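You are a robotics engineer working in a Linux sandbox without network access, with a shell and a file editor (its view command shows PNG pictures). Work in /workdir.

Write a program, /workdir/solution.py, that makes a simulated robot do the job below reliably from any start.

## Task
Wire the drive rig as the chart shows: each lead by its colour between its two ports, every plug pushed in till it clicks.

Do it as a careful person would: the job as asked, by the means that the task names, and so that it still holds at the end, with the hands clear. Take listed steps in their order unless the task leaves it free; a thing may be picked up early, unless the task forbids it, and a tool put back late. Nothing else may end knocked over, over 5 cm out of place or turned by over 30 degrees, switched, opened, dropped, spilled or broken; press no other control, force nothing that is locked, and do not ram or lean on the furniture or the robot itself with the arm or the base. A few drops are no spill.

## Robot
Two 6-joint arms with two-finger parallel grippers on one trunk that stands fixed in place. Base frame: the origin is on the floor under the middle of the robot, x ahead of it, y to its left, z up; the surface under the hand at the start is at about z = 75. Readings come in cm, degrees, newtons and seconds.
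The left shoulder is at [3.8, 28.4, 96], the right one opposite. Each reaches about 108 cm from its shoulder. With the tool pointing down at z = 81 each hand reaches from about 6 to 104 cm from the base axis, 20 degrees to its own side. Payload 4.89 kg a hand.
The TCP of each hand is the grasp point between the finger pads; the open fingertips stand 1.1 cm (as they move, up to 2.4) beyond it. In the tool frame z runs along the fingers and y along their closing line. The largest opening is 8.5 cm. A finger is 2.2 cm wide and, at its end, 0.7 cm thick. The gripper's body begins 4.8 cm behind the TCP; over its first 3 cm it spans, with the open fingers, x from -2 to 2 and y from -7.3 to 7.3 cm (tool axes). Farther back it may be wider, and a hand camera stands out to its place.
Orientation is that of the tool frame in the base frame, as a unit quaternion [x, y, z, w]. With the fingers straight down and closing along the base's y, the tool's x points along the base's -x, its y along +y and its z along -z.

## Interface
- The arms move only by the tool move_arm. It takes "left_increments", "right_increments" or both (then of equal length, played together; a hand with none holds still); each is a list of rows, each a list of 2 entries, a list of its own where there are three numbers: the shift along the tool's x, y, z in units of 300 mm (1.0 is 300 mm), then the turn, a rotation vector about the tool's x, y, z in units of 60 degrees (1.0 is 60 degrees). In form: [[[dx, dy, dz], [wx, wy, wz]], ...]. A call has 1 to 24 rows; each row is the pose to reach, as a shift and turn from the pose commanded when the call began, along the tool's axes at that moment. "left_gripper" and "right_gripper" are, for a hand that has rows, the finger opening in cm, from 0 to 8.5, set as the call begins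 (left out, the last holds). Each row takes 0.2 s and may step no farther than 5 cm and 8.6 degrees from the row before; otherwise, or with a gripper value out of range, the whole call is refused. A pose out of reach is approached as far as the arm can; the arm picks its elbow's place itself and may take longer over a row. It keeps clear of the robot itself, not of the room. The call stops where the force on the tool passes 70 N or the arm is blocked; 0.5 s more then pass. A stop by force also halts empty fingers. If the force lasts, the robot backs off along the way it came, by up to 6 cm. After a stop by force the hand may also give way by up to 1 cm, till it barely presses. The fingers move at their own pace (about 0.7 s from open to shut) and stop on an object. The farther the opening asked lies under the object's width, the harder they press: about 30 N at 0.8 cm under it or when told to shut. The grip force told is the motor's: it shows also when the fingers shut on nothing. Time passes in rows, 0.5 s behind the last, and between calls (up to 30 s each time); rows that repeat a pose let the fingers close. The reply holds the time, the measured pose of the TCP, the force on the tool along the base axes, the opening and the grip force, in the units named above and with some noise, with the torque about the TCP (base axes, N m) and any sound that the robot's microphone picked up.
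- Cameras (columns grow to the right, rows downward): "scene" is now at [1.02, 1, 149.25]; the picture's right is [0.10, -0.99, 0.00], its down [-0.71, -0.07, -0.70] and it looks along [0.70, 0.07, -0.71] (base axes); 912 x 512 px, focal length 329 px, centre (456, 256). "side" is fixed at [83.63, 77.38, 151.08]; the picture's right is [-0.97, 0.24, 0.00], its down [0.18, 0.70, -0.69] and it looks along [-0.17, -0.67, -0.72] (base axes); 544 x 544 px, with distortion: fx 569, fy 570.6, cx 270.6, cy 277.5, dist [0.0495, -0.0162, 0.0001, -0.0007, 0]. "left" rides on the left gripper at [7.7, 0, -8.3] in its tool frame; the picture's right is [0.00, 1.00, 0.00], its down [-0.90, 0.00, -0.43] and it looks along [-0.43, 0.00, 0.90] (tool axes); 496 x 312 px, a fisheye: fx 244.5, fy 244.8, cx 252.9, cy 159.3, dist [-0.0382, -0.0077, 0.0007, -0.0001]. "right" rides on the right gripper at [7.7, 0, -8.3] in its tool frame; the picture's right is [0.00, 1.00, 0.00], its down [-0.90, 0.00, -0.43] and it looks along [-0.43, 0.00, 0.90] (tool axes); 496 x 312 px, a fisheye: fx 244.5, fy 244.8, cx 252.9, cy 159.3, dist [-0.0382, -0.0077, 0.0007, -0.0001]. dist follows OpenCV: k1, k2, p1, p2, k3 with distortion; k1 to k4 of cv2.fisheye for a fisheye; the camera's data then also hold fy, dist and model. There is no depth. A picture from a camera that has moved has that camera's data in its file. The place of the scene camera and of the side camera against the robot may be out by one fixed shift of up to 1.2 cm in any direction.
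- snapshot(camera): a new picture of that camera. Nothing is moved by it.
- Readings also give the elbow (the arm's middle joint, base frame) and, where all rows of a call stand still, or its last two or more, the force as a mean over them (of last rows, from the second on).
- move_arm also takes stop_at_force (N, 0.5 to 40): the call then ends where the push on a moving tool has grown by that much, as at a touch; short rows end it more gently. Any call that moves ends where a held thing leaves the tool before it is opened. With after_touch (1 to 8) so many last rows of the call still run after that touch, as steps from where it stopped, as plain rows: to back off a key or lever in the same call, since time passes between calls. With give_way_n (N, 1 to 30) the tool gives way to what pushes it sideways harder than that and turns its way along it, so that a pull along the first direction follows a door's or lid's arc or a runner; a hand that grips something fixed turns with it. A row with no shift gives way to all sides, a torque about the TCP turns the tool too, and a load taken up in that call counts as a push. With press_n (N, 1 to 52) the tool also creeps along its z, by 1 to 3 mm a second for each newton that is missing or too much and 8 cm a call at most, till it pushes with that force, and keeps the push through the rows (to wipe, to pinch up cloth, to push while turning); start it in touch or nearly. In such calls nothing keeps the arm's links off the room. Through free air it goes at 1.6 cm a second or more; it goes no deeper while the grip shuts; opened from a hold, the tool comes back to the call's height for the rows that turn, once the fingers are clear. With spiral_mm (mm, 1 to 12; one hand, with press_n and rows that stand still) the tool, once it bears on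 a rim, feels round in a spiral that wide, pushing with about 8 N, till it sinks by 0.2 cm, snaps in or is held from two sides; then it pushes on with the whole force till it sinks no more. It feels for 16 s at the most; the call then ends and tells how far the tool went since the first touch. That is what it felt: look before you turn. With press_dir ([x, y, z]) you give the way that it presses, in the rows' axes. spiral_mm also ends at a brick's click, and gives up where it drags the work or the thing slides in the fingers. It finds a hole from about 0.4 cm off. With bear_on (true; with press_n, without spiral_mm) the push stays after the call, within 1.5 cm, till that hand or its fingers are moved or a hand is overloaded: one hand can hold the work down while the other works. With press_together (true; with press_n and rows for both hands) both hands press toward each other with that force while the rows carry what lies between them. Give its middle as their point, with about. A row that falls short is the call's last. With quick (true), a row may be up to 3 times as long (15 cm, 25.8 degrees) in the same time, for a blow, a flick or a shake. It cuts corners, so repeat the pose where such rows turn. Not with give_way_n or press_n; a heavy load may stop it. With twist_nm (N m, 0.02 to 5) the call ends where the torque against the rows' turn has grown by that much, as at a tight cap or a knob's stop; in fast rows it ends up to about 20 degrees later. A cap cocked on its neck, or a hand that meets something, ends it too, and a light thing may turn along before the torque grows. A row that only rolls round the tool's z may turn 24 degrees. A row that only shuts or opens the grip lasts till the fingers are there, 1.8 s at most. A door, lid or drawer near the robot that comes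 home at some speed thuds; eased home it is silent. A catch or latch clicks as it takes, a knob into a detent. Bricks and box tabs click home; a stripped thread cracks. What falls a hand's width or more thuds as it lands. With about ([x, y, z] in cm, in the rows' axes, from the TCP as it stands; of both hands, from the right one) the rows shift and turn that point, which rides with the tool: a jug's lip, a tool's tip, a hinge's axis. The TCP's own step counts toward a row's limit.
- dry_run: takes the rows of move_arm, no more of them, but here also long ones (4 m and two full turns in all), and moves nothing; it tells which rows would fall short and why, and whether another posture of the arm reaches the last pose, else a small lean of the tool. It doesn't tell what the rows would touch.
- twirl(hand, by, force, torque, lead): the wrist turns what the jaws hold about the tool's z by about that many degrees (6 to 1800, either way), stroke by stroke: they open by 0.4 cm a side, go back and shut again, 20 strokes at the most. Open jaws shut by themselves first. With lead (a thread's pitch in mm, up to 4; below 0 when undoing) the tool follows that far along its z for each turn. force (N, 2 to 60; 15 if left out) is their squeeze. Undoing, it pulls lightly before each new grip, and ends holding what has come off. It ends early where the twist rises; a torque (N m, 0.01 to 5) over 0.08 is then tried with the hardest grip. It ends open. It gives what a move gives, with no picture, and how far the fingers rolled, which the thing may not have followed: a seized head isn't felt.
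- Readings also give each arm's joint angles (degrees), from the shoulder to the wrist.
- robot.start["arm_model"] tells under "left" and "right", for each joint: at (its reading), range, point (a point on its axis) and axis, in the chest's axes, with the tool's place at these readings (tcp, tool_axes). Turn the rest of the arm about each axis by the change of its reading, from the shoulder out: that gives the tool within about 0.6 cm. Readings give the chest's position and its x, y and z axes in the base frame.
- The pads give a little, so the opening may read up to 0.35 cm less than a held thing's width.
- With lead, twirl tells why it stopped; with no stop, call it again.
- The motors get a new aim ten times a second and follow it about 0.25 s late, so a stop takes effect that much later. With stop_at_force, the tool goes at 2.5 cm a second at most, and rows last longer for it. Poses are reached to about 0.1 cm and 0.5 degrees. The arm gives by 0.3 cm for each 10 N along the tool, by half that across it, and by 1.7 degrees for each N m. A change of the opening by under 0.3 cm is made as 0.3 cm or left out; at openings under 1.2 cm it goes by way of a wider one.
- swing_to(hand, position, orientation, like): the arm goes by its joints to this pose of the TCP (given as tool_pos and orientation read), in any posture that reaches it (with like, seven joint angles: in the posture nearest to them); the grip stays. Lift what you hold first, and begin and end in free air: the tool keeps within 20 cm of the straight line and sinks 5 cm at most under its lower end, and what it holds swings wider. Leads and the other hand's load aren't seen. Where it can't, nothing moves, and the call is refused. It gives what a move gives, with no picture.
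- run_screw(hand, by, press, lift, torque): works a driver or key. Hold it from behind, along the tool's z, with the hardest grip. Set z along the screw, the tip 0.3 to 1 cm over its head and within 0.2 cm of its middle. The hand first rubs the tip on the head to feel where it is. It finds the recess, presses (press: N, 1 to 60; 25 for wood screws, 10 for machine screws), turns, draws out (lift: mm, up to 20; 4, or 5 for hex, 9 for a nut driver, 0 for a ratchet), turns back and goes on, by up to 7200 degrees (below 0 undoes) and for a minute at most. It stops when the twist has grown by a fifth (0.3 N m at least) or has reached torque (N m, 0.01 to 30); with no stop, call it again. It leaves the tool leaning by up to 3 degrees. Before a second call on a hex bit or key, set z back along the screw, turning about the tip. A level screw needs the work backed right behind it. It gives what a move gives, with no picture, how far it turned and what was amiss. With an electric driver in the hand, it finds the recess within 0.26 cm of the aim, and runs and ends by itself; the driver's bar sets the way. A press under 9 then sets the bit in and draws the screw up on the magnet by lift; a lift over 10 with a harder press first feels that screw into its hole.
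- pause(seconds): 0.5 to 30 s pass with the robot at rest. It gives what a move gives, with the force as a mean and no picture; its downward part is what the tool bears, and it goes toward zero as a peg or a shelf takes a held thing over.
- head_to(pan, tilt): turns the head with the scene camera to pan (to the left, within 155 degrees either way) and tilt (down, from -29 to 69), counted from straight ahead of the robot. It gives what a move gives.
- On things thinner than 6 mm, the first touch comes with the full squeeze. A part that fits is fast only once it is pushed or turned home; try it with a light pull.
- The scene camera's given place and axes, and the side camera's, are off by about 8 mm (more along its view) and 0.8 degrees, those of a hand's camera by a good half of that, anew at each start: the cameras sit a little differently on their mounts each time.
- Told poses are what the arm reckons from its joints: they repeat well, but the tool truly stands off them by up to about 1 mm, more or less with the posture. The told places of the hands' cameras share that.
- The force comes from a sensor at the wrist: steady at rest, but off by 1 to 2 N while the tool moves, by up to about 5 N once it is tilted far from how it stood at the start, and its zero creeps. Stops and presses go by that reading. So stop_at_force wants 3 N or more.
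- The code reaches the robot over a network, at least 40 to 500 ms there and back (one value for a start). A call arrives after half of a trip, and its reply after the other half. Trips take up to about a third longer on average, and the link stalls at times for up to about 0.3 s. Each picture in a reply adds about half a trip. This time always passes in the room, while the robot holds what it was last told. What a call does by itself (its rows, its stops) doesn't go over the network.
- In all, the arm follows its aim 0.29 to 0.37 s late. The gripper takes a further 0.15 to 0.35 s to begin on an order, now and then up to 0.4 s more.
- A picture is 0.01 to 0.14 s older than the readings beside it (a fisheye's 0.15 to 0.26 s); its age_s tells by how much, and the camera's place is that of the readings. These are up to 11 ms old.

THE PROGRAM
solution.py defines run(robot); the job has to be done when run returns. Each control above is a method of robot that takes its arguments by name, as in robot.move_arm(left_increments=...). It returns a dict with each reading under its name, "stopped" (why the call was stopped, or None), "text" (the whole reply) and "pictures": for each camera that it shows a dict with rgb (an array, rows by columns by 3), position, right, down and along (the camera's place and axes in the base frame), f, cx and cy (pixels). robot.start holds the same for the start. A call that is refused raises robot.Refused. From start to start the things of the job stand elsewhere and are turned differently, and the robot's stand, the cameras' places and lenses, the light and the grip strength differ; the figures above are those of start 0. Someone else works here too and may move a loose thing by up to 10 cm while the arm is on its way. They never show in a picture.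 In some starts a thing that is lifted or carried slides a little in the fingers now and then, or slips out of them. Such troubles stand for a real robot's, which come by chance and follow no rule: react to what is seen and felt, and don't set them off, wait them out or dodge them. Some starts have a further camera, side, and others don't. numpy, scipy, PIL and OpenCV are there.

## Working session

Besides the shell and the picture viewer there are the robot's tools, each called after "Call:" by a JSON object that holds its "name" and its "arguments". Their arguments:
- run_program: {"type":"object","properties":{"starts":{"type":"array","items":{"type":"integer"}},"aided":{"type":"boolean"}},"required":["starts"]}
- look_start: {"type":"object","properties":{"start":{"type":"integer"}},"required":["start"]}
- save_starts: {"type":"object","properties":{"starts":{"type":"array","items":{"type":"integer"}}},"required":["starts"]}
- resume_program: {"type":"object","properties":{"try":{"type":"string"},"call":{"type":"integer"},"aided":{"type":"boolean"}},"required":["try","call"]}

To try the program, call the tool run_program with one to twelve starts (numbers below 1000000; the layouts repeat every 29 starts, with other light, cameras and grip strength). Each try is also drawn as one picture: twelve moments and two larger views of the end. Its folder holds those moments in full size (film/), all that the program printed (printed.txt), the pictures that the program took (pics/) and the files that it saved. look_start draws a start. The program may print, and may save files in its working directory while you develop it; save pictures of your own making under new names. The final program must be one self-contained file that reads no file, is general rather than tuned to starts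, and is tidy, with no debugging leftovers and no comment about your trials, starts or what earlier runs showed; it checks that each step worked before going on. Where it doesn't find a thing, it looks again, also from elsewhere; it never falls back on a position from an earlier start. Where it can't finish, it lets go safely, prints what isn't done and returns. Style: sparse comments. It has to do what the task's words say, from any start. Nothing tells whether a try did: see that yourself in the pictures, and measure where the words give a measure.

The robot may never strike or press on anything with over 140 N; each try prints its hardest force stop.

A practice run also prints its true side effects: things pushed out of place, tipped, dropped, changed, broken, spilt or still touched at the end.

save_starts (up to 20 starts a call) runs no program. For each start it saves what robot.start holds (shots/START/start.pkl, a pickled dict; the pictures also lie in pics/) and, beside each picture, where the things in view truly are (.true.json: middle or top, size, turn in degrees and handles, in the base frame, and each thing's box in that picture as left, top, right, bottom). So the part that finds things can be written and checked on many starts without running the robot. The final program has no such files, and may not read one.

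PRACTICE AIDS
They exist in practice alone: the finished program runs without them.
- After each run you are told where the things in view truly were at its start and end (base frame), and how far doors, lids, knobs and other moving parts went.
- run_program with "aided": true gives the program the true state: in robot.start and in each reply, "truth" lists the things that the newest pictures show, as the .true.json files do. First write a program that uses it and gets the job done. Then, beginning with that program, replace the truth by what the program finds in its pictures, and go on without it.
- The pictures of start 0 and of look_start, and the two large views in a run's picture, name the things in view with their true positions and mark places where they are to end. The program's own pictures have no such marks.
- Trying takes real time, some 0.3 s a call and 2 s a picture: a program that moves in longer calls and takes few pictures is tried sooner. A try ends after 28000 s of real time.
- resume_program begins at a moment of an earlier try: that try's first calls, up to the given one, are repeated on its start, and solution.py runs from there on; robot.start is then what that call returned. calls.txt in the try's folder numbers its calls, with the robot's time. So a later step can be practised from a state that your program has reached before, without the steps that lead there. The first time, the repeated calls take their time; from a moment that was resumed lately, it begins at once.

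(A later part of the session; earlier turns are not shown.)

View /workdir/v/a.png

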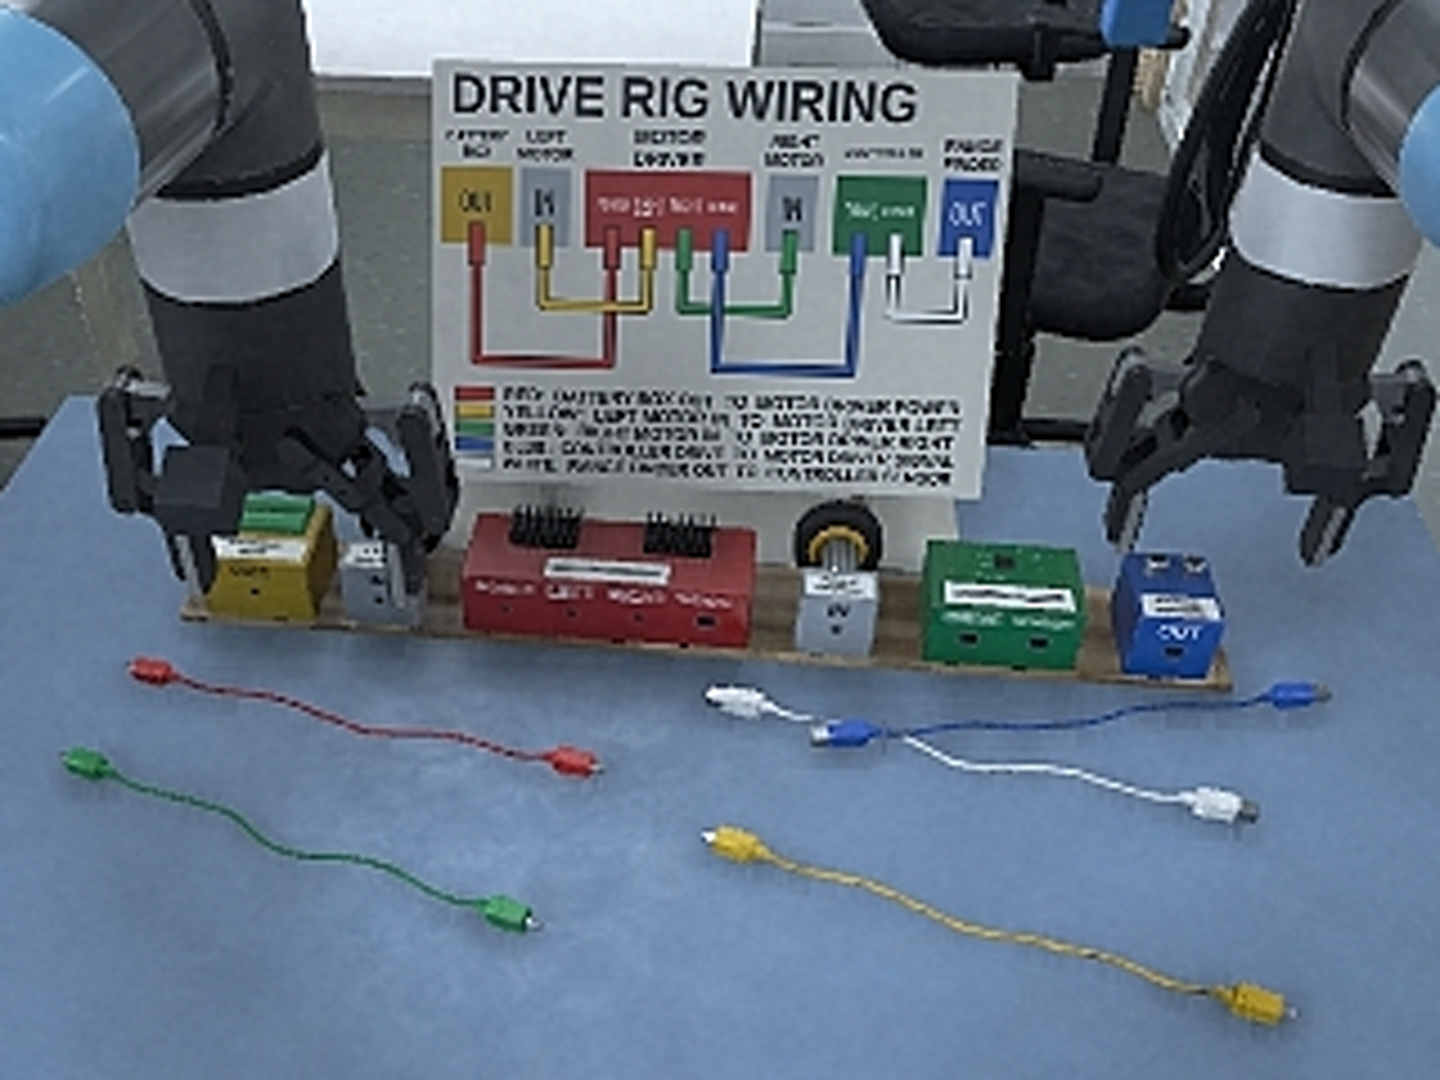

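View /workdir/v/m0.png

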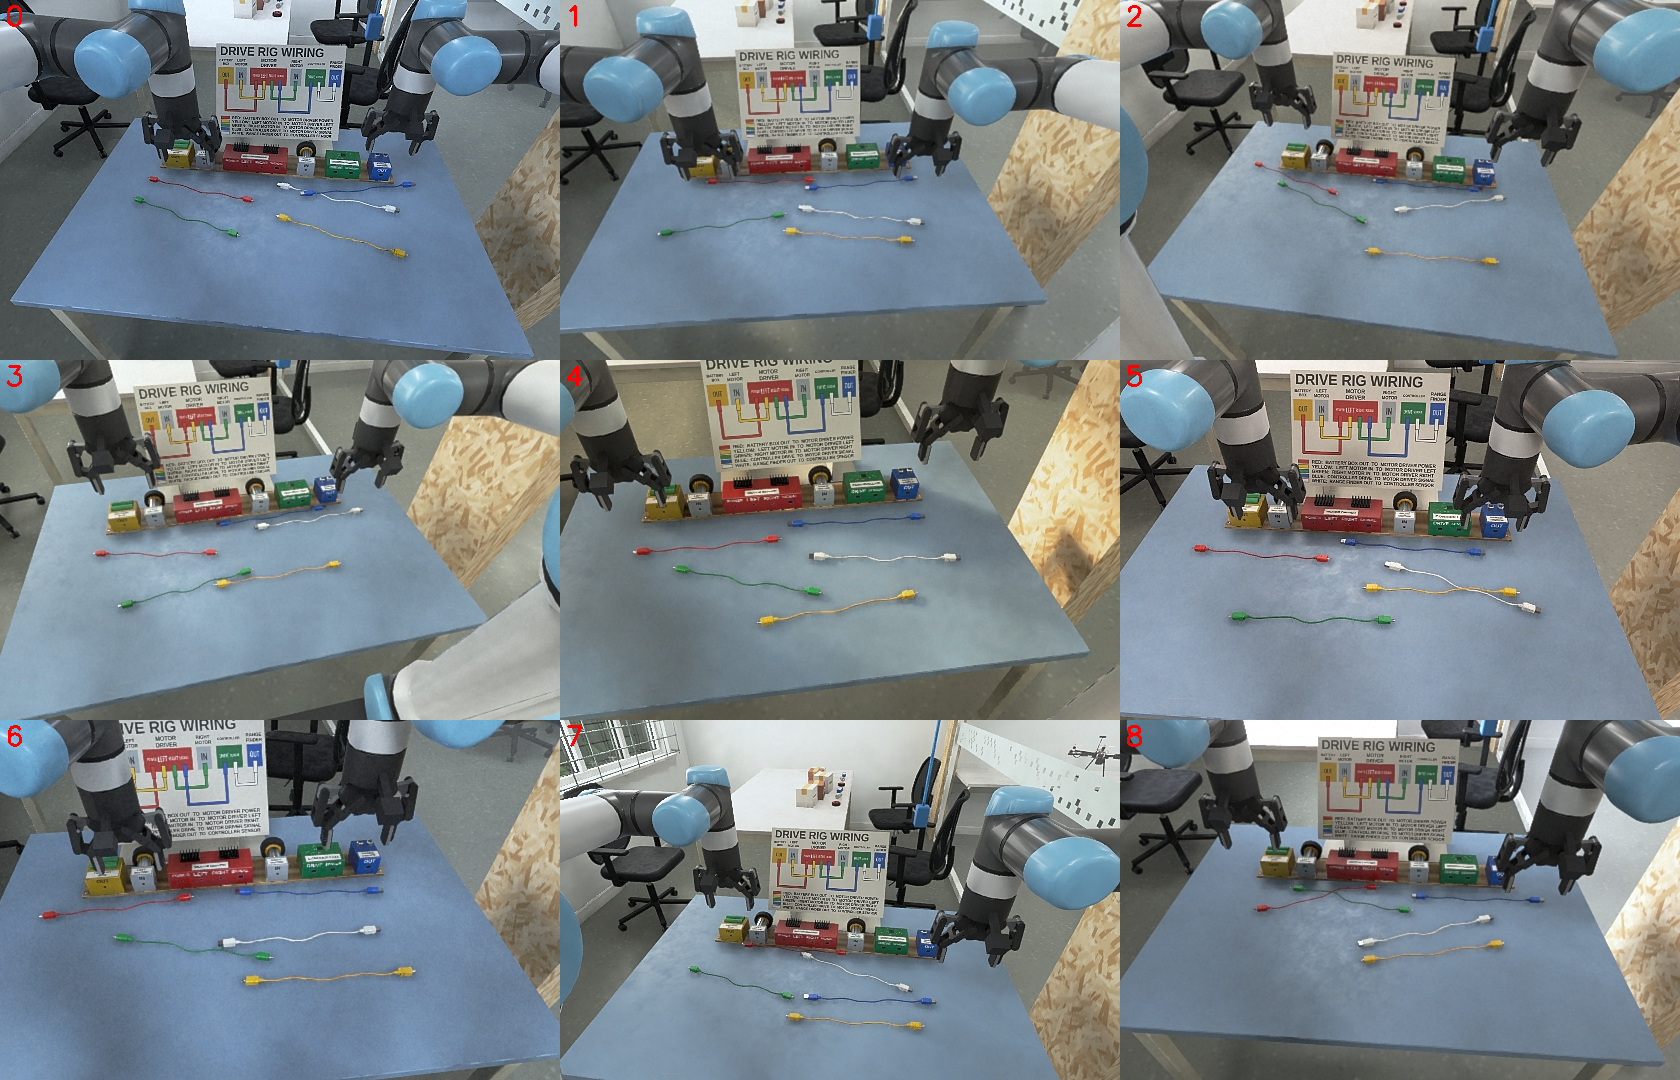

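View /workdir/v/m1.png

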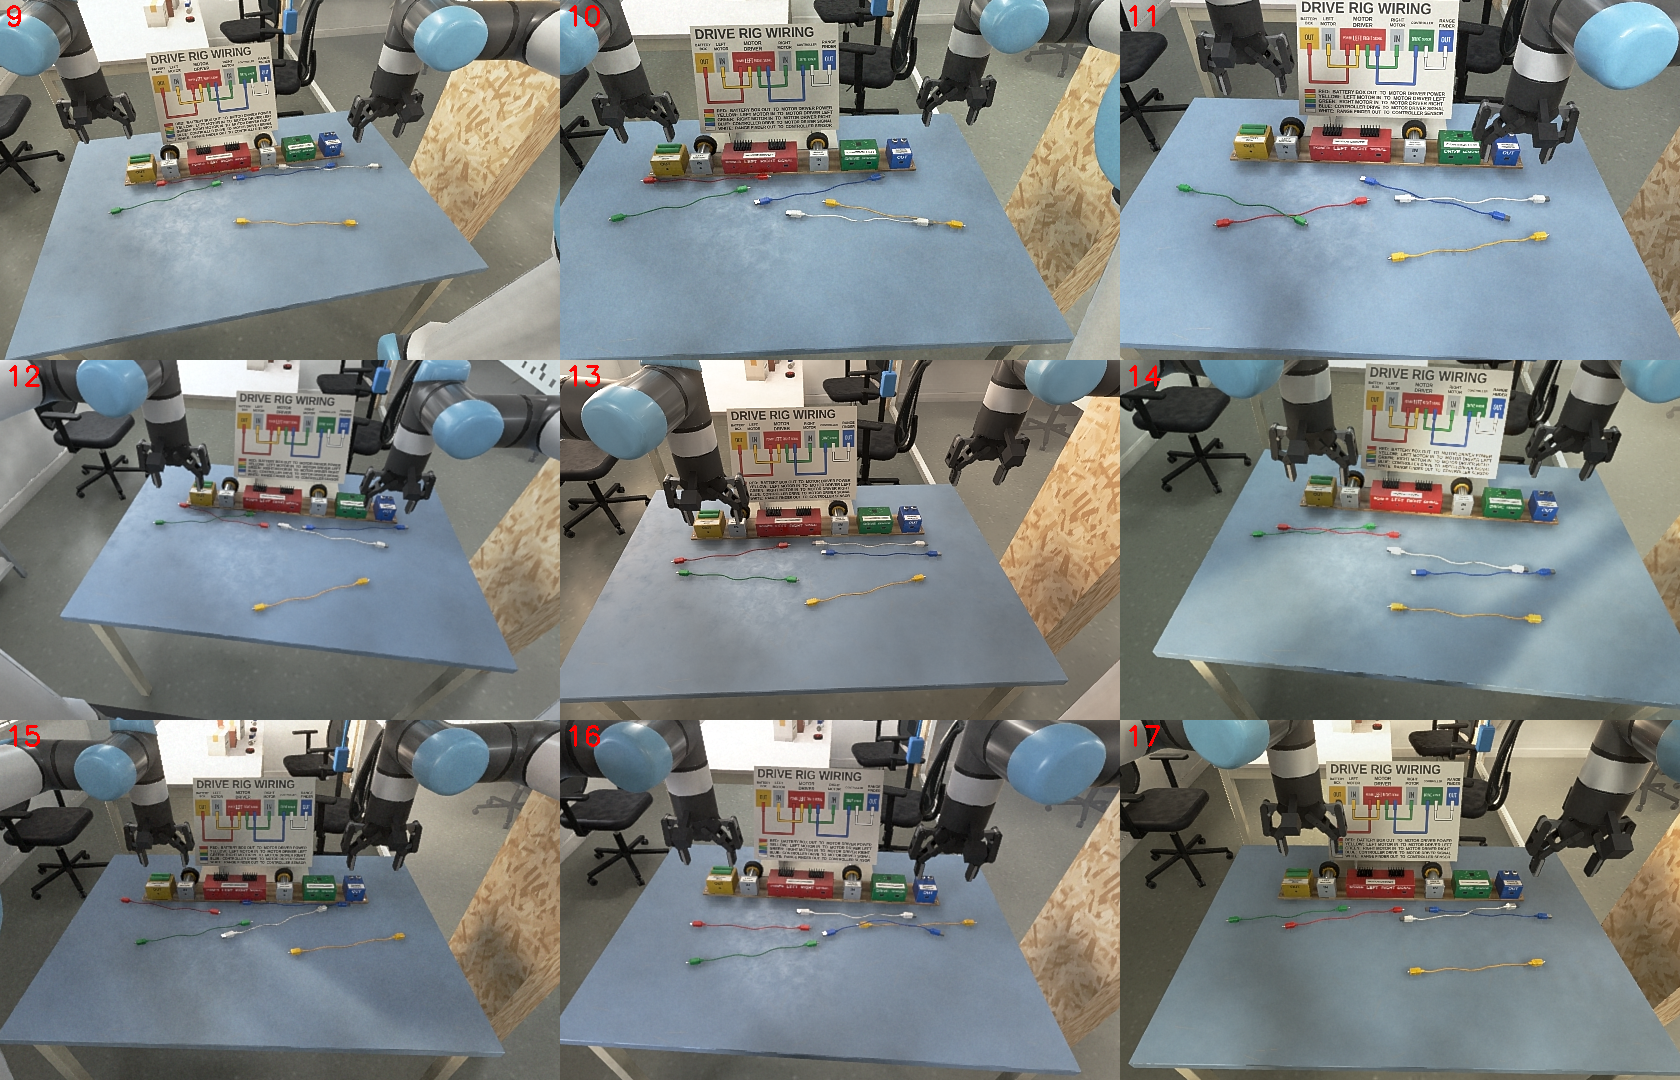

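View /workdir/v/m2.png

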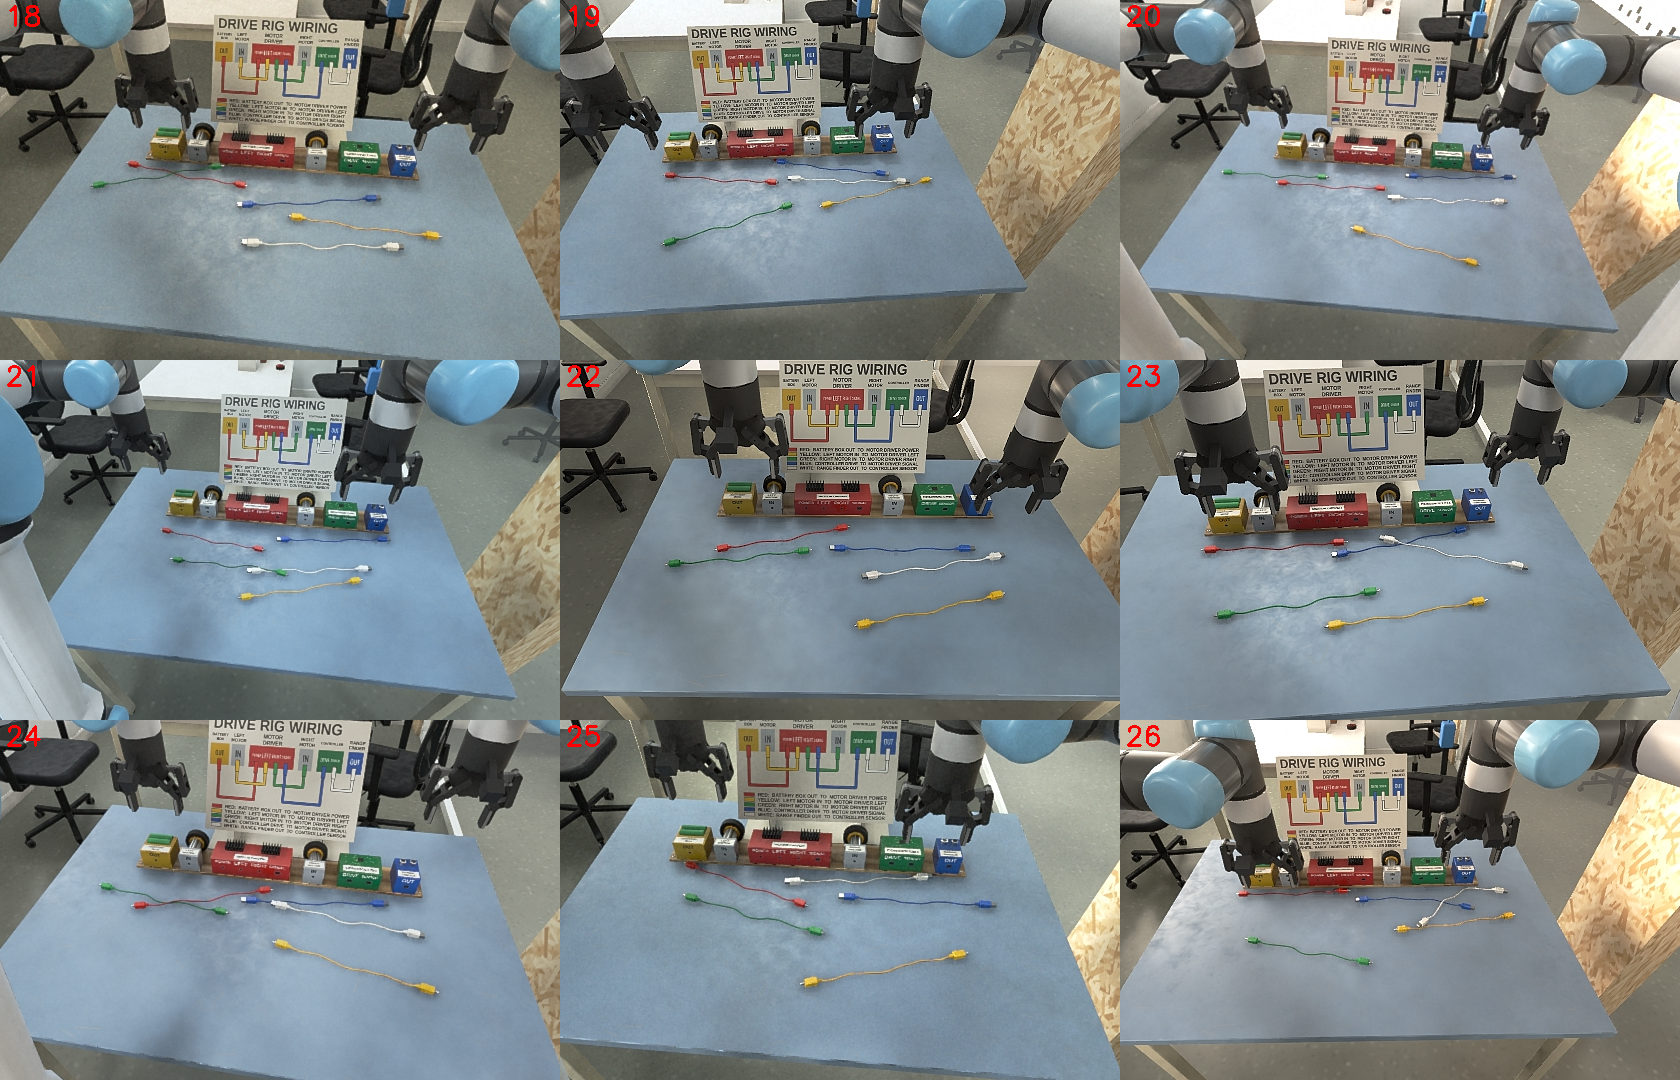

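```bash
cd /workdir; python3 -c "
import json,pickle,glob
for s in range(29):
    d=pickle.load(open(f'shots/{s}/start.pkl','rb'))
    T={}
    for f in glob.glob(f'shots/{s}/pics/*.true.json'):
        for t in json.load(open(f))['things']:
            T[(t['name'],tuple(t['centre']))]=t
    print(s,'scene f',d['pictures']['scene']['f'],d['pictures']['scene']['rgb'].shape[:2],'hand f',d['pictures']['left']['f'],d['pictures']['left']['rgb'].shape[:2],d['pictures']['left'].get('model'),'chest',d['chest position'],d['head pan, tilt'], set(k[0] for k in T if 'plug' not in k[0] and 'lead' not in k[0]))
    print('   ',' '.join(f\"{k[0][0]}({k[1][0]:.0f},{k[1][1]:.0f},{k[1][2]:.1f}|{t['yaw']:.0f},{t['tilt']})\" for k,t in sorted(T.items()) if 'plug' in k[0]))
"
```

```text
0 scene f 329.2 (512, 912) hand f 244.5 (312, 496) fisheye chest [-0.0, 0.0, 95.99] [6.0, 45.4] set()
    b(77,-7,75.7|12,88) b(84,-39,75.7|-167,90) g(59,14,75.7|162,90) g(69,45,75.7|-18,90) r(72,12,75.7|169,90) r(78,44,75.7|-11,90) w(73,-32,75.7|168,90) w(80,1,75.7|-9,90) y(56,-31,75.7|163,90) y(66,0,75.7|-17,90)
1 scene f 335.0 (512, 912) hand f 244.5 (312, 496) fisheye chest [0.01, -0.01, 96.0] [-2.9, 43.4] set()
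    b(82,-5,75.7|4,90) b(84,-38,75.7|-176,90) g(65,39,75.7|9,90) g(70,6,75.7|-171,90) r(86,-4,75.7|178,90) r(87,29,75.7|-2,90) w(65,-35,75.7|167,90) w(72,-2,75.7|-13,90) y(58,-30,75.7|170,90) y(64,2,75.7|-10,90)
2 scene f 308.4 (512, 912) hand f 244.5 (312, 496) fisheye chest [0.01, 0.0, 96.01] [7.9, 45.6] set()
    b(83,11,75.7|0,90) b(83,-22,75.7|-180,90) g(64,14,75.7|157,90) g(77,44,75.7|-23,90) r(75,26,75.7|161,90) r(86,57,75.7|-19,90) w(70,2,75.7|17,90) w(80,-30,75.7|-163,90) y(53,9,75.7|2,90) y(54,-24,75.7|-178,90)
3 scene f 320.1 (512, 912) hand f 244.5 (312, 496) fisheye chest [0.0, -0.01, 96.01] [-11.5, 49.1] set()
    b(77,-8,75.7|2,90) b(79,-41,75.7|-178,90) g(52,21,75.7|8,90) g(56,-11,75.7|-172,90) r(66,-3,75.7|169,90) r(72,30,75.7|-11,90) w(74,-20,75.7|2,90) w(75,-53,75.7|-178,90) y(54,-4,75.7|0,90) y(54,-37,75.7|-180,90)
4 scene f 398.9 (512, 912) hand f 244.5 (312, 496) fisheye chest [0.0, -0.01, 96.01] [-6.9, 46.7] set()
    b(78,-41,75.7|178,90) b(79,-8,75.7|-2,90) g(55,-9,75.7|161,90) g(66,22,75.7|-19,90) r(74,32,75.7|1,90) r(74,-1,75.7|-179,90) w(62,-45,75.7|172,90) w(66,-12,75.7|-8,90) y(49,2,75.7|5,90) y(52,-31,75.7|-175,90)
5 scene f 394.8 (512, 912) hand f 244.5 (312, 496) fisheye chest [-0.01, 0.01, 96.0] [4.4, 46.0] set()
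    b(75,-20,75.7|177,90) b(76,13,75.7|-3,90) g(51,35,75.7|2,90) g(52,3,75.7|-178,90) r(70,20,75.7|178,90) r(71,52,75.7|-2,90) w(57,-30,75.7|163,90) w(68,1,75.7|-12,90) y(61,6,75.7|2,90) y(62,-26,75.7|176,90)
6 scene f 406.8 (512, 912) hand f 244.5 (312, 496) fisheye chest [-0.02, 0.0, 96.01] [-6.0, 46.8] set()
    b(74,-40,75.7|174,90) b(77,-7,75.7|-6,90) g(56,-10,75.7|164,90) g(65,22,75.7|-16,90) r(74,41,75.7|4,90) r(77,8,75.7|-176,90) w(61,-2,75.7|0,90) w(61,-35,75.7|-180,90) y(49,-39,75.7|177,90) y(50,-6,75.7|-3,90)
7 scene f 331.3 (512, 912) hand f 244.5 (312, 496) fisheye chest [0.01, -0.02, 95.98] [8.2, 34.8] set()
    b(68,11,75.7|5,90) b(71,-22,75.7|-175,90) g(68,18,75.7|167,90) g(75,50,75.7|-13,90) r(89,3,75.7|180,90) r(89,36,75.7|0,90) w(75,-16,75.7|161,90) w(86,15,75.7|-19,90) y(61,15,75.7|2,90) y(62,-18,75.7|-178,90)
8 scene f 375.5 (512, 912) hand f 244.5 (312, 496) fisheye chest [0.0, 0.01, 96.0] [3.8, 44.2] set()
    b(84,-7,75.7|1,90) b(85,-40,75.7|-179,90) g(78,-2,75.7|177,90) g(85,30,75.7|-2,90) r(76,38,75.7|13,90) r(87,8,75.7|-175,90) w(65,7,75.7|19,90) w(76,-24,75.7|-161,90) y(60,6,75.7|13,90) y(67,-26,75.7|-167,90)
9 scene f 316.4 (512, 912) hand f 244.5 (312, 496) fisheye chest [-0.02, -0.01, 95.99] [-10.0, 45.4] set()
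    b(80,-43,75.7|-174,89) b(81,-10,75.7|-1,90) g(73,30,75.7|11,90) g(79,-2,75.7|-169,90) r(83,17,75.7|2,90) r(84,-16,75.7|-178,90) w(77,-58,75.7|169,90) w(83,-26,75.7|-11,90) y(54,-39,75.7|167,90) y(61,-7,75.7|-13,90)
10 scene f 369.1 (512, 912) hand f 244.5 (312, 496) fisheye chest [-0.0, -0.01, 95.99] [-2.9, 45.0] set()
    b(74,10,75.7|15,90) b(82,-22,75.7|-165,90) g(69,47,75.7|17,90) g(79,16,75.7|-163,90) r(84,43,75.7|0,90) r(84,10,75.7|-180,90) w(64,-32,75.7|171,90) w(69,1,75.7|-7,90) y(63,-40,75.7|164,90) y(72,-9,75.7|-16,90)
11 scene f 417.3 (512, 912) hand f 244.5 (312, 496) fisheye chest [0.02, 0.01, 96.01] [2.4, 45.1] set()
    b(67,-26,75.7|161,90) b(78,6,75.7|-19,90) g(64,21,75.7|153,88) g(73,52,75.7|-12,90) r(62,39,75.7|15,90) r(71,7,75.7|-165,90) w(72,-3,75.7|1,88) w(73,-37,75.7|-178,90) y(54,-2,75.7|13,90) y(62,-34,75.7|-167,90)
12 scene f 309.8 (512, 912) hand f 244.5 (312, 496) fisheye chest [0.02, -0.01, 96.0] [6.0, 46.9] set()
    b(83,-8,75.7|6,90) b(88,-41,75.7|-171,90) g(78,45,75.7|12,90) g(88,14,75.7|-165,90) r(82,8,75.7|176,90) r(89,40,75.7|-11,90) w(78,-32,75.7|171,90) w(83,1,75.7|-11,90) y(47,6,75.7|24,90) y(61,-24,75.7|-156,90)
13 scene f 330.9 (512, 912) hand f 244.5 (312, 496) fisheye chest [-0.01, 0.0, 95.99] [-2.6, 44.6] set()
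    b(75,-40,75.7|177,90) b(77,-7,75.7|-3,90) g(66,5,75.7|173,90) g(70,38,75.7|-7,90) r(75,40,75.7|10,90) r(81,8,75.7|-170,90) w(80,-37,75.7|177,90) w(81,-4,75.7|-3,90) y(57,-1,75.7|14,90) y(65,-33,75.7|-166,90)
14 scene f 365.0 (512, 912) hand f 244.5 (312, 496) fisheye chest [0.0, 0.01, 95.99] [5.9, 48.4] set()
    b(62,-4,75.7|7,90) b(65,-37,75.7|-172,90) g(71,43,75.7|12,90) g(78,11,75.7|-169,90) r(75,36,75.7|1,90) r(75,4,75.7|-180,90) w(66,-30,75.7|176,90) w(69,3,75.7|-6,90) y(50,1,75.7|0,90) y(50,-32,75.7|-180,90)
15 scene f 331.9 (512, 912) hand f 244.5 (312, 496) fisheye chest [-0.0, 0.0, 95.99] [2.2, 42.3] set()
    b(89,-26,75.7|179,90) b(89,7,75.7|-1,90) g(70,38,75.7|16,90) g(79,7,75.7|-164,90) r(84,17,75.7|170,90) r(90,50,75.7|-10,90) w(74,12,75.7|23,90) w(86,-19,75.7|-157,90) y(67,-9,75.7|12,90) y(74,-41,75.7|-168,90)
16 scene f 336.8 (512, 912) hand f 244.5 (312, 496) fisheye chest [0.0, 0.01, 95.99] [3.6, 44.0] set()
    b(70,1,75.7|-158,90) b(72,-31,75.7|-19,90) g(57,38,75.7|15,90) g(65,6,75.7|-165,90) r(71,41,75.7|1,90) r(72,8,75.7|-179,90) w(78,9,75.7|1,90) w(79,-24,75.7|180,90) y(74,-10,75.7|5,90) y(77,-42,75.7|-175,90)
17 scene f 333.2 (512, 912) hand f 244.5 (312, 496) fisheye chest [0.01, -0.01, 96.01] [1.3, 45.8] set()
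    b(73,-48,75.7|176,90) b(75,-15,75.7|-3,90) g(70,45,75.7|9,90) g(75,13,75.7|-171,90) r(68,28,75.7|15,90) r(75,-4,75.7|-174,90) w(71,-7,75.7|4,90) w(77,-40,75.7|-174,90) y(52,-8,75.7|6,90) y(56,-41,75.7|-174,90)
18 scene f 394.7 (512, 912) hand f 244.5 (312, 496) fisheye chest [-0.0, -0.0, 96.0] [7.3, 43.4] set()
    b(74,12,75.7|11,90) b(80,-21,75.7|-169,90) g(77,53,75.7|21,90) g(89,22,75.7|-159,90) r(82,14,75.7|171,90) r(87,47,75.7|-8,90) w(62,9,75.7|5,90) w(64,-24,75.7|-175,90) y(69,-34,75.7|176,90) y(71,-2,75.7|-4,90)
19 scene f 339.4 (512, 912) hand f 244.5 (312, 496) fisheye chest [-0.0, -0.0, 95.98] [-4.4, 46.8] set()
    b(80,-28,75.7|166,90) b(88,5,75.7|-14,90) g(57,34,75.7|19,90) g(68,3,75.7|-161,90) r(78,7,75.7|171,90) r(83,40,75.7|-9,90) w(76,-33,75.7|174,90) w(79,0,75.7|-6,90) y(67,-9,75.7|15,90) y(75,-41,75.7|-165,90)
20 scene f 312.1 (512, 912) hand f 244.5 (312, 496) fisheye chest [-0.02, -0.0, 96.0] [4.5, 46.8] set()
    b(80,-6,75.7|5,90) b(83,-39,75.7|-175,90) g(76,57,75.7|2,90) g(77,24,75.7|-178,90) r(73,37,75.7|1,90) r(73,4,75.7|-179,90) w(70,-1,75.7|3,90) w(71,-34,75.7|-177,90) y(48,-22,75.7|166,90) y(56,9,75.7|-14,90)
21 scene f 314.6 (512, 912) hand f 244.5 (312, 496) fisheye chest [0.0, 0.01, 95.99] [7.3, 46.6] set()
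    b(77,1,75.7|7,90) b(81,-32,75.7|-173,90) g(63,0,75.8|168,88) g(64,33,75.7|-1,90) r(72,8,75.7|172,90) r(77,41,75.7|-8,90) w(63,8,75.7|8,90) w(67,-24,75.7|-172,90) y(53,10,75.7|17,90) y(62,-21,75.7|-163,90)
22 scene f 383.6 (512, 912) hand f 244.5 (312, 496) fisheye chest [0.01, -0.01, 95.99] [0.4, 46.1] set()
    b(72,-6,75.7|0,90) b(72,-39,75.7|-180,90) g(66,36,75.7|9,90) g(71,4,75.7|-171,90) r(72,25,75.7|15,90) r(80,-7,75.7|-165,90) w(63,-13,75.7|12,90) w(70,-46,75.7|-168,90) y(48,-10,75.7|15,90) y(57,-42,75.7|-165,90)
23 scene f 422.0 (512, 912) hand f 244.5 (312, 496) fisheye chest [-0.02, -0.0, 95.99] [-3.8, 44.0] set()
    b(80,3,75.7|12,90) b(87,-30,75.7|-168,90) g(62,29,75.7|8,90) g(67,-4,75.7|-172,90) r(84,36,75.7|1,90) r(84,3,75.7|-179,90) w(72,-41,75.7|159,90) w(84,-10,75.7|-22,89) y(58,5,75.7|7,90) y(62,-28,75.7|-173,90)
24 scene f 385.3 (512, 912) hand f 244.5 (312, 496) fisheye chest [0.01, -0.0, 96.0] [8.7, 47.4] {'wiring chart'}
    b(72,14,75.7|7,90) b(76,-19,75.7|-173,90) g(66,21,75.7|173,90) g(70,54,75.7|-7,90) r(65,42,75.7|15,90) r(76,11,75.7|-161,90) w(66,-26,75.7|172,90) w(71,6,75.7|-8,90) y(51,-27,75.7|167,90) y(58,5,75.7|-13,90)
25 scene f 422.6 (512, 912) hand f 244.5 (312, 496) fisheye chest [0.0, -0.01, 96.0] [5.7, 46.8] set()
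    b(75,0,75.7|0,90) b(75,-33,75.7|-180,90) g(63,7,75.7|165,90) g(71,39,75.7|-15,90) r(72,12,75.7|159,90) r(83,42,75.7|-21,90) w(79,14,75.7|8,90) w(84,-19,75.7|-172,90) y(49,7,75.7|17,90) y(59,-24,75.7|-163,90)
26 scene f 332.2 (512, 912) hand f 244.5 (312, 496) fisheye chest [-0.01, 0.01, 96.0] [-1.5, 45.6] set()
    b(74,-29,75.7|160,90) b(78,4,75.7|5,90) g(54,3,75.7|166,90) g(62,35,75.7|-14,90) r(82,43,75.7|2,90) r(83,10,75.7|-178,90) w(68,-14,75.7|43,90) w(82,-41,75.7|165,90) y(65,-8,75.7|5,90) y(70,-40,75.7|-172,90)
27 scene f 310.3 (512, 912) hand f 244.5 (312, 496) fisheye chest [0.01, 0.01, 96.0] [-10.1, 45.9] set()
    b(80,-31,75.7|175,90) b(83,2,75.7|-5,90) g(57,-7,75.7|175,90) g(60,26,75.7|-5,90) r(69,25,75.7|22,90) r(81,-6,75.7|-158,90) w(57,-31,75.7|160,90) w(68,-0,75.7|-20,90) y(68,-15,75.7|1,90) y(68,-48,75.7|-179,90)
28 scene f 397.7 (512, 912) hand f 244.5 (312, 496) fisheye chest [-0.01, -0.0, 96.0] [-5.7, 47.4] set()
    b(70,3,75.7|10,90) b(76,-29,75.7|-170,90) g(60,6,75.7|176,90) g(63,38,75.7|-4,90) r(74,34,75.7|3,90) r(76,2,75.7|-177,90) w(65,-45,75.7|174,90) w(68,-12,75.7|-6,90) y(48,-34,75.7|165,90) y(57,-3,75.7|-15,90)
```

```bash
cd /workdir; grep -o '{"name": "wiring chart"[^}]*}' shots/24/pics/*.true.json; for s in $(seq 0 28); do ls shots/$s/pics | grep -c side.png; done | tr '\n' ' '
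mkdir -p dev
cat > dev/base.py <<'EOF'
import numpy as np, cv2, pickle
from scipy.spatial.transform import Rotation as Rot

DOWN = np.array([[-1., 0, 0], [0, 1, 0], [0, 0, -1]])

def orient(yaw, pitch=0.0):
    """fingers down; the camera looks towards heading yaw; pitch leans the fingers forward"""
    return (Rot.from_euler('z', yaw, degrees=True) * Rot.from_euler('y', -pitch, degrees=True)).as_matrix() @ DOWN

class Bot:
    def __init__(s, robot):
        s.r = robot; s.last = robot.start; s.cmd = {}; s.log = []
        for h in ('left', 'right'): s.sync(h)
    def pose(s, h):
        return np.array(s.last[h + '_tool_pos']), Rot.from_quat(s.last[h + '_orientation']).as_matrix()
    def sync(s, h): s.cmd[h] = s.pose(h)
    def go(s, h, p, R=None, grip=None, step=4.0, turn=7.5, hold=0, **kw):
        p = np.array(p, float)
        while True:
            p0, R0 = s.cmd[h]
            R1 = R0 if R is None else R
            d = R0.T @ (p - p0); w = Rot.from_matrix(R0.T @ R1).as_rotvec(degrees=True)
            n = max(1, int(np.ceil(max(np.linalg.norm(d) / step, np.linalg.norm(w) / turn))))
            m = min(n, 24 - hold)
            rows = [[list(d * k / n / 30), list(w * k / n / 60)] for k in range(1, m + 1)]
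            if m == n: rows += [rows[-1]] * hold
            a = {h + '_increments': rows}
            if grip is not None: a[h + '_gripper'] = grip
            s.last = s.r.move_arm(**a, **kw)
            s.cmd[h] = (p0 + R0 @ d * m / n, R0 @ Rot.from_rotvec(w * m / n, degrees=True).as_matrix())
            if s.last['stopped'] or 'press_n' in kw:
                s.sync(h); return s.last
            if m == n: return s.last
    def snap(s, cam, tag=''):
        r = s.r.snapshot(camera=cam); s.last = r
        p = r['pictures'][cam]
        s.log.append((tag, cam, p, {k: v for k, v in r.items() if k != 'pictures'}))
        return p
    def save(s): pickle.dump(s.log, open('log.pkl', 'wb'))
EOF
cat dev/base.py > solution.py; cat >> solution.py <<'EOF'

def run(robot):
    b = Bot(robot)
    r = b.go('left', [60, 25, 100], orient(0))
    print(r['text']); print(list(r.keys()), list(r.get('pictures', {}).keys()))
    r = b.go('left', [72.4, 11.7, 80], orient(-101)); b.snap('left', 'red'); print(b.last['text'])
    r = b.go('left', [72.4, 11.7, 78.5], orient(-11)); b.snap('left', 'red side')
    for y in (32, 20, 8):
        r = b.go('left', [78, y, 82], orient(0)); b.snap('left', 'rig')
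        r = b.go('left', [78, y, 80], orient(0, 35)); b.snap('left', 'rig'); print(r['text'])
        r = b.go('left', [76, y, 84], orient(0))
    b.go('left', [55, 35, 100], orient(0))
    b.go('right', [72.8, -31.9, 90], orient(-102))
    b.go('right', [72.8, -31.9, 78.5], orient(-102)); b.snap('right', 'white')
    b.go('right', [72.8, -31.9, 78.5], orient(-12)); b.snap('right', 'white')
    b.go('right', [72.8, -31.9, 78.5], orient(78)); b.snap('right', 'white')
    b.go('right', [72.8, -33.9, 80.5], orient(78, 40)); b.snap('right', 'white')
    b.go('right', [72.8, -31.9, 84], orient(0))
    for y in (-28, -16, -4):
        r = b.go('right', [78, y, 82], orient(0)); b.snap('right', 'rig')
        r = b.go('right', [78, y, 80], orient(0, 35)); b.snap('right', 'rig')
        r = b.go('right', [76, y, 84], orient(0))
    b.go('right', [55, -35, 100], orient(0))
    b.snap('scene')
    b.save()
EOF
```

```text
shots/24/pics/000_left.true.json:{"name": "wiring chart", "centre": [101.1, 10.0, 91.8], "size": [42.0, 19.3, 33.5], "yaw": -90.0, "tilt": 0, "foot_top_z": [75.0, 108.5], "box": [46, 206, 249, 397]}
shots/24/pics/000_right.true.json:{"name": "wiring chart", "centre": [101.1, 10.0, 91.8], "size": [42.0, 19.3, 33.5], "yaw": -90.0, "tilt": 0, "foot_top_z": [75.0, 108.5], "box": [286, 188, 510, 389]}
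shots/24/pics/000_scene.true.json:{"name": "wiring chart", "centre": [101.1, 10.0, 91.8], "size": [42.0, 19.3, 33.5], "yaw": -90.0, "tilt": 0, "foot_top_z": [75.0, 108.5], "box": [405, 53, 572, 202]}
shots/24/pics/000_side.true.json:{"name": "wiring chart", "centre": [101.1, 10.0, 91.8], "size": [42.0, 19.3, 33.5], "yaw": -90.0, "tilt": 0, "foot_top_z": [75.0, 108.5], "box": [311, -2, 551, 269]}
1 1 1 1 1 1 1 1 1 1 1 1 1 1 1 1 1 1 1 1 1 1 1 1 1 1 1 1 1 
```

Call:
{"name": "run_program", "arguments": {"starts": [0], "aided": true}}

```text
start 0: the program ran to its end; ended at 73 s after 48 calls; force stops 0; side effects: none; picture: runs/003_start0/film.png
truly, at the start (base frame, cm): red lead middle [75.4, 27.8, 75.3]; red plug middle [78.5, 44.0, 75.7], turned -11.0 degrees; red plug middle [72.4, 11.7, 75.7], turned 169.0 degrees; yellow lead middle [61.3, -15.4, 75.3]; yellow plug middle [66.0, 0.3, 75.7], turned -17.0 degrees; yellow plug middle [56.5, -31.2, 75.7], turned 163.0 degrees; green lead middle [63.7, 29.8, 75.3]; green plug middle [68.7, 45.4, 75.7], turned -18.0 degrees; green plug middle [58.6, 14.2, 75.7], turned 162.0 degrees; blue lead middle [80.8, -23.1, 75.3]; blue plug middle [77.0, -6.9, 75.7], turned 12.0 degrees; blue plug middle [84.5, -39.3, 75.7], turned -167.0 degrees; white lead middle [76.3, -15.7, 75.3]; white plug middle [79.6, 0.6, 75.7], turned -9.0 degrees; white plug middle [72.8, -31.9, 75.7], turned 168.0 degrees
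truly, at the end (base frame, cm): red lead middle [75.4, 27.8, 75.3]; red plug middle [78.5, 44.0, 75.7], turned -11.0 degrees; red plug middle [72.4, 11.7, 75.7], turned 169.0 degrees; yellow lead middle [61.3, -15.4, 75.3]; yellow plug middle [66.0, 0.3, 75.7], turned -17.0 degrees; yellow plug middle [56.5, -31.2, 75.7], turned 163.0 degrees; green lead middle [63.7, 29.8, 75.3]; green plug middle [68.7, 45.4, 75.7], turned -18.0 degrees; green plug middle [58.6, 14.2, 75.7], turned 162.0 degrees; blue lead middle [80.8, -23.1, 75.3]; blue plug middle [77.0, -6.9, 75.7], turned 12.0 degrees; blue plug middle [84.5, -39.3, 75.7], turned -167.0 degrees; white lead middle [76.3, -15.7, 75.3]; white plug middle [79.6, 0.6, 75.7], turned -9.0 degrees; white plug middle [72.8, -31.9, 75.7], turned 168.0 degrees
chest position', 'chest axes', 'head pan, tilt', 'truth', 'pictures'] []
taken
time: 13.4
left_tool_pos: [77.97, 32.08, 80.12]
left_orientation: [-0.001, 0.954, -0.001, 0.3]
left_ft_force: [-0.5, -0.1, 1.0]
left_torque: [-0.03, 0.03, -0.02]
left_gripper_width: 8.51
left_finger_force: 0.1
left_joint angles: [-3.5, 42.2, 0.0, 106.0, 183.0, 87.9, -2.7]
left_elbow: [34.5, 43.0, 127.51]
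right_tool_pos: [63.64, -22.44, 104.26]
right_orientation: [0.003, 1.0, 0.004, -0.001]
right_ft_force: [0.1, 0.3, -0.1]
right_torque: [-0.05, 0.02, 0.0]
right_gripper_width: 8.51
right_finger_force: 0.2
right_joint angles: [5.9, 15.2, 0.0, 87.4, 102.5, 89.6, 6.2]
right_elbow: [16.99, -40.2, 137.02]
left joints allow a turn about the tool's z of: [170.0, -170.0]
chest position: [-0.01, -0.01, 95.99]
chest axes: [[1.0, 0.0, 0.0001], [0.0, 1.0, 0.0001], [-0.0001, -0.0001, 1.0]]
head pan, tilt: [6.0, 45.4]
time: 19.4
left_tool_pos: [78.03, 20.09, 80.04]
left_orientation: [0.001, 0.953, 0.002, 0.301]
left_ft_force: [-0.1, 0.2, 1.0]
left_torque: [-0.07, 0.07, -0.02]
left_gripper_width: 8.51
left_finger_force: 0.1
left_joint angles: [8.3, 44.7, 0.0, 100.1, 179.6, 94.9, 6.6]
left_elbow: [35.5, 37.02, 126.21]
right_tool_pos: [63.64, -22.41, 104.27]
right_orientation: [0.003, 1.0, 0.004, -0.001]
right_ft_force: [0.3, 0.2, 0.2]
right_torque: [-0.03, 0.04, 0.0]
right_gripper_width: 8.51
right_finger_force: 0.0
right_joint angles: [5.9, 15.2, 0.0, 87.4, 102.5, 89.6, 6.2]
right_elbow: [16.99, -40.2, 137.02]
left joints allow a turn about the tool's z of: [180.0, -160.0]
chest position: [-0.0, 0.0, 95.99]
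chest axes: [[1.0, 0.0001, -0.0001], [-0.0001, 1.0, 0.0], [0.0001, 0.0, 1.0]]
head pan, tilt: [6.0, 45.4]
time: 25.4
left_tool_pos: [78.04, 8.06, 80.05]
left_orientation: [0.002, 0.954, 0.002, 0.3]
left_ft_force: [-0.1, -0.1, 0.5]
left_torque: [-0.04, 0.01, -0.02]
left_gripper_width: 8.51
left_finger_force: 0.1
left_joint angles: [18.8, 48.8, 0.0, 90.2, 172.4, 100.8, 15.4]
left_elbow: [36.0, 31.0, 124.0]
right_tool_pos: [63.66, -22.44, 104.26]
right_orientation: [0.003, 1.0, 0.004, -0.001]
right_ft_force: [-0.2, 0.0, 0.2]
right_torque: [0.0, -0.01, 0.0]
right_gripper_width: 8.51
right_finger_force: 0.0
right_joint angles: [5.9, 15.2, 0.0, 87.4, 102.5, 89.6, 6.2]
right_elbow: [16.99, -40.2, 137.02]
left joints allow a turn about the tool's z of: [190.0, -160.0]
chest position: [-0.0, 0.0, 95.99]
chest axes: [[1.0, 0.0, 0.0], [0.0, 1.0, 0.0001], [0.0, -0.0001, 1.0]]
head pan, tilt: [6.0, 45.4]
```

```bash
cd /workdir; ls runs/003_start0 runs/003_start0/pics; head -c 1500 runs/003_start0/printed.txt; head -20 runs/003_start0/calls.txt
cat > dev/mont.py <<'EOF'
import sys, pickle, cv2, numpy as np
def mont(ims, out, cols=2, scale=1.6, labels=None):
    o=[]
    for i,im in enumerate(ims):
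        im=cv2.resize(np.ascontiguousarray(im[...,::-1]),None,fx=scale,fy=scale,interpolation=cv2.INTER_CUBIC)
        if labels: cv2.putText(im,str(labels[i]),(5,20),0,0.6,(0,0,255),2)
        o.append(im)
    H=max(i.shape[0] for i in o); W=max(i.shape[1] for i in o)
    o=[cv2.copyMakeBorder(i,0,H-i.shape[0],0,W-i.shape[1],0) for i in o]
    while len(o)%cols: o.append(np.zeros_like(o[0]))
    cv2.imwrite(out,np.vstack([np.hstack(o[r:r+cols]) for r in range(0,len(o),cols)]))
if __name__=='__main__':
    L=pickle.load(open(sys.argv[1],'rb')); idx=eval(sys.argv[2])
    mont([L[i][2]['rgb'] for i in idx], sys.argv[3], int(sys.argv[4]) if len(sys.argv)>4 else 2, float(sys.argv[5]) if len(sys.argv)>5 else 1.6, [f'{i} {L[i][0]}' for i in idx])
EOF
python3 dev/mont.py runs/003_start0/log.pkl "[0,1,8,9,10,11]" v/a.png; python3 dev/mont.py runs/003_start0/log.pkl "[2,3,4,5,6,7]" v/b.png;  python3 dev/mont.py runs/003_start0/log.pkl "range(12,18)" v/c.png
```

```text
runs/003_start0:
calls.txt
film
film.png
log.pkl
pics
printed.txt
solution.py

runs/003_start0/pics:
000_left.json
000_left.png
000_right.json
000_right.png
000_scene.json
000_scene.png
000_side.json
000_side.png
003_left.json
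003_left.png
006_left.json
006_left.png
009_left.json
009_left.png
011_left.json
011_left.png
015_left.json
015_left.png
017_left.json
017_left.png
021_left.json
021_left.png
023_left.json
023_left.png
030_right.json
030_right.png
032_right.json
032_right.png
035_right.json
035_right.png
037_right.json
037_right.png
041_right.json
041_right.png
043_right.json
043_right.png
047_right.json
047_right.png
049_right.json
049_right.png
053_right.json
053_right.png
055_right.json
055_right.png
060_scene.json
060_scene.png
time: 1.4
left_tool_pos: [59.97, 25.01, 100.03]
left_orientation: [0.0, 1.0, 0.0, -0.003]
left_ft_force: [-0.2, 0.3, 0.2]
left_torque: [-0.06, -0.02, 0.0]
left_gripper_width: 8.51
left_finger_force: 0.1
left_joint angles: [3.7, 11.2, 0.0, 98.8, 109.7, 89.9, 3.7]
left_elbow: [14.2, 40.8, 137.69]
right_tool_pos: [63.64, -22.45, 104.28]
right_orientation: [0.003, 1.0, 0.004, -0.001]
right_ft_force: [0.2, -0.2, 0.5]
right_torque: [0.02, 0.03, 0.01]
right_gripper_width: 8.51
right_finger_force: 0.1
right_joint angles: [5.9, 15.2, 0.0, 87.4, 102.5, 89.6, 6.2]
right_elbow: [16.99, -40.2, 137.02]
left joints allow a turn about the tool's z of: [170.0, -170.0]
chest position: [-0.02, -0.01, 95.99]
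chest axes: [[1.0, 0.0, 0.0002], [0.0, 1.0, 0.0001], [-0.0002, -0.0001, 1.0]]
head pan, tilt: [6.0, 45.4]
['stopped', 'text', 'time', 'left_tool_pos', 'left_orientation', 'left_ft_force', 'left_torque', 'left_gripper_width', 'left_finger_force', 'left_joint angles', 'left_elbow', 'right_tool_pos', 'right_orientation', 'right_ft_force', 'right_torque', 'right_gripper_width', 'right_finger_force', 'right_joint angles', 'right_elbow', "left joints allow a turn about the tool's z of", 'chest position', 'chest axes', 'head pan, tilt', 'truth', 'pictures'] []
taken
time: 13.4
left_tool_pos: [77.97, 32.08, 80.12]
left_orientation: [-0.001, 0.954, -0.001, 0.3]
left_ft_force: [-0.5, -0.1, 1.0]
left_torque: [-0.03, 0.03, -0.02]
left_gripper_width: 8.51
left_finger_force: 0.1
left_joint angles: [-3.5, 1 1.4 s move_arm
2 5.0 s move_arm
3 5.2 s snapshot
4 8.8 s move_arm
5 9.0 s snapshot
6 11.2 s move_arm
7 11.4 s snapshot
8 13.4 s move_arm
9 13.7 s snapshot
10 15.6 s move_arm
11 17.2 s move_arm
12 17.4 s snapshot
13 19.4 s move_arm
14 19.6 s snapshot
15 21.6 s move_arm
16 23.2 s move_arm
17 23.4 s snapshot
18 25.4 s move_arm
19 25.6 s snapshot
20 27.6 s move_arm
```

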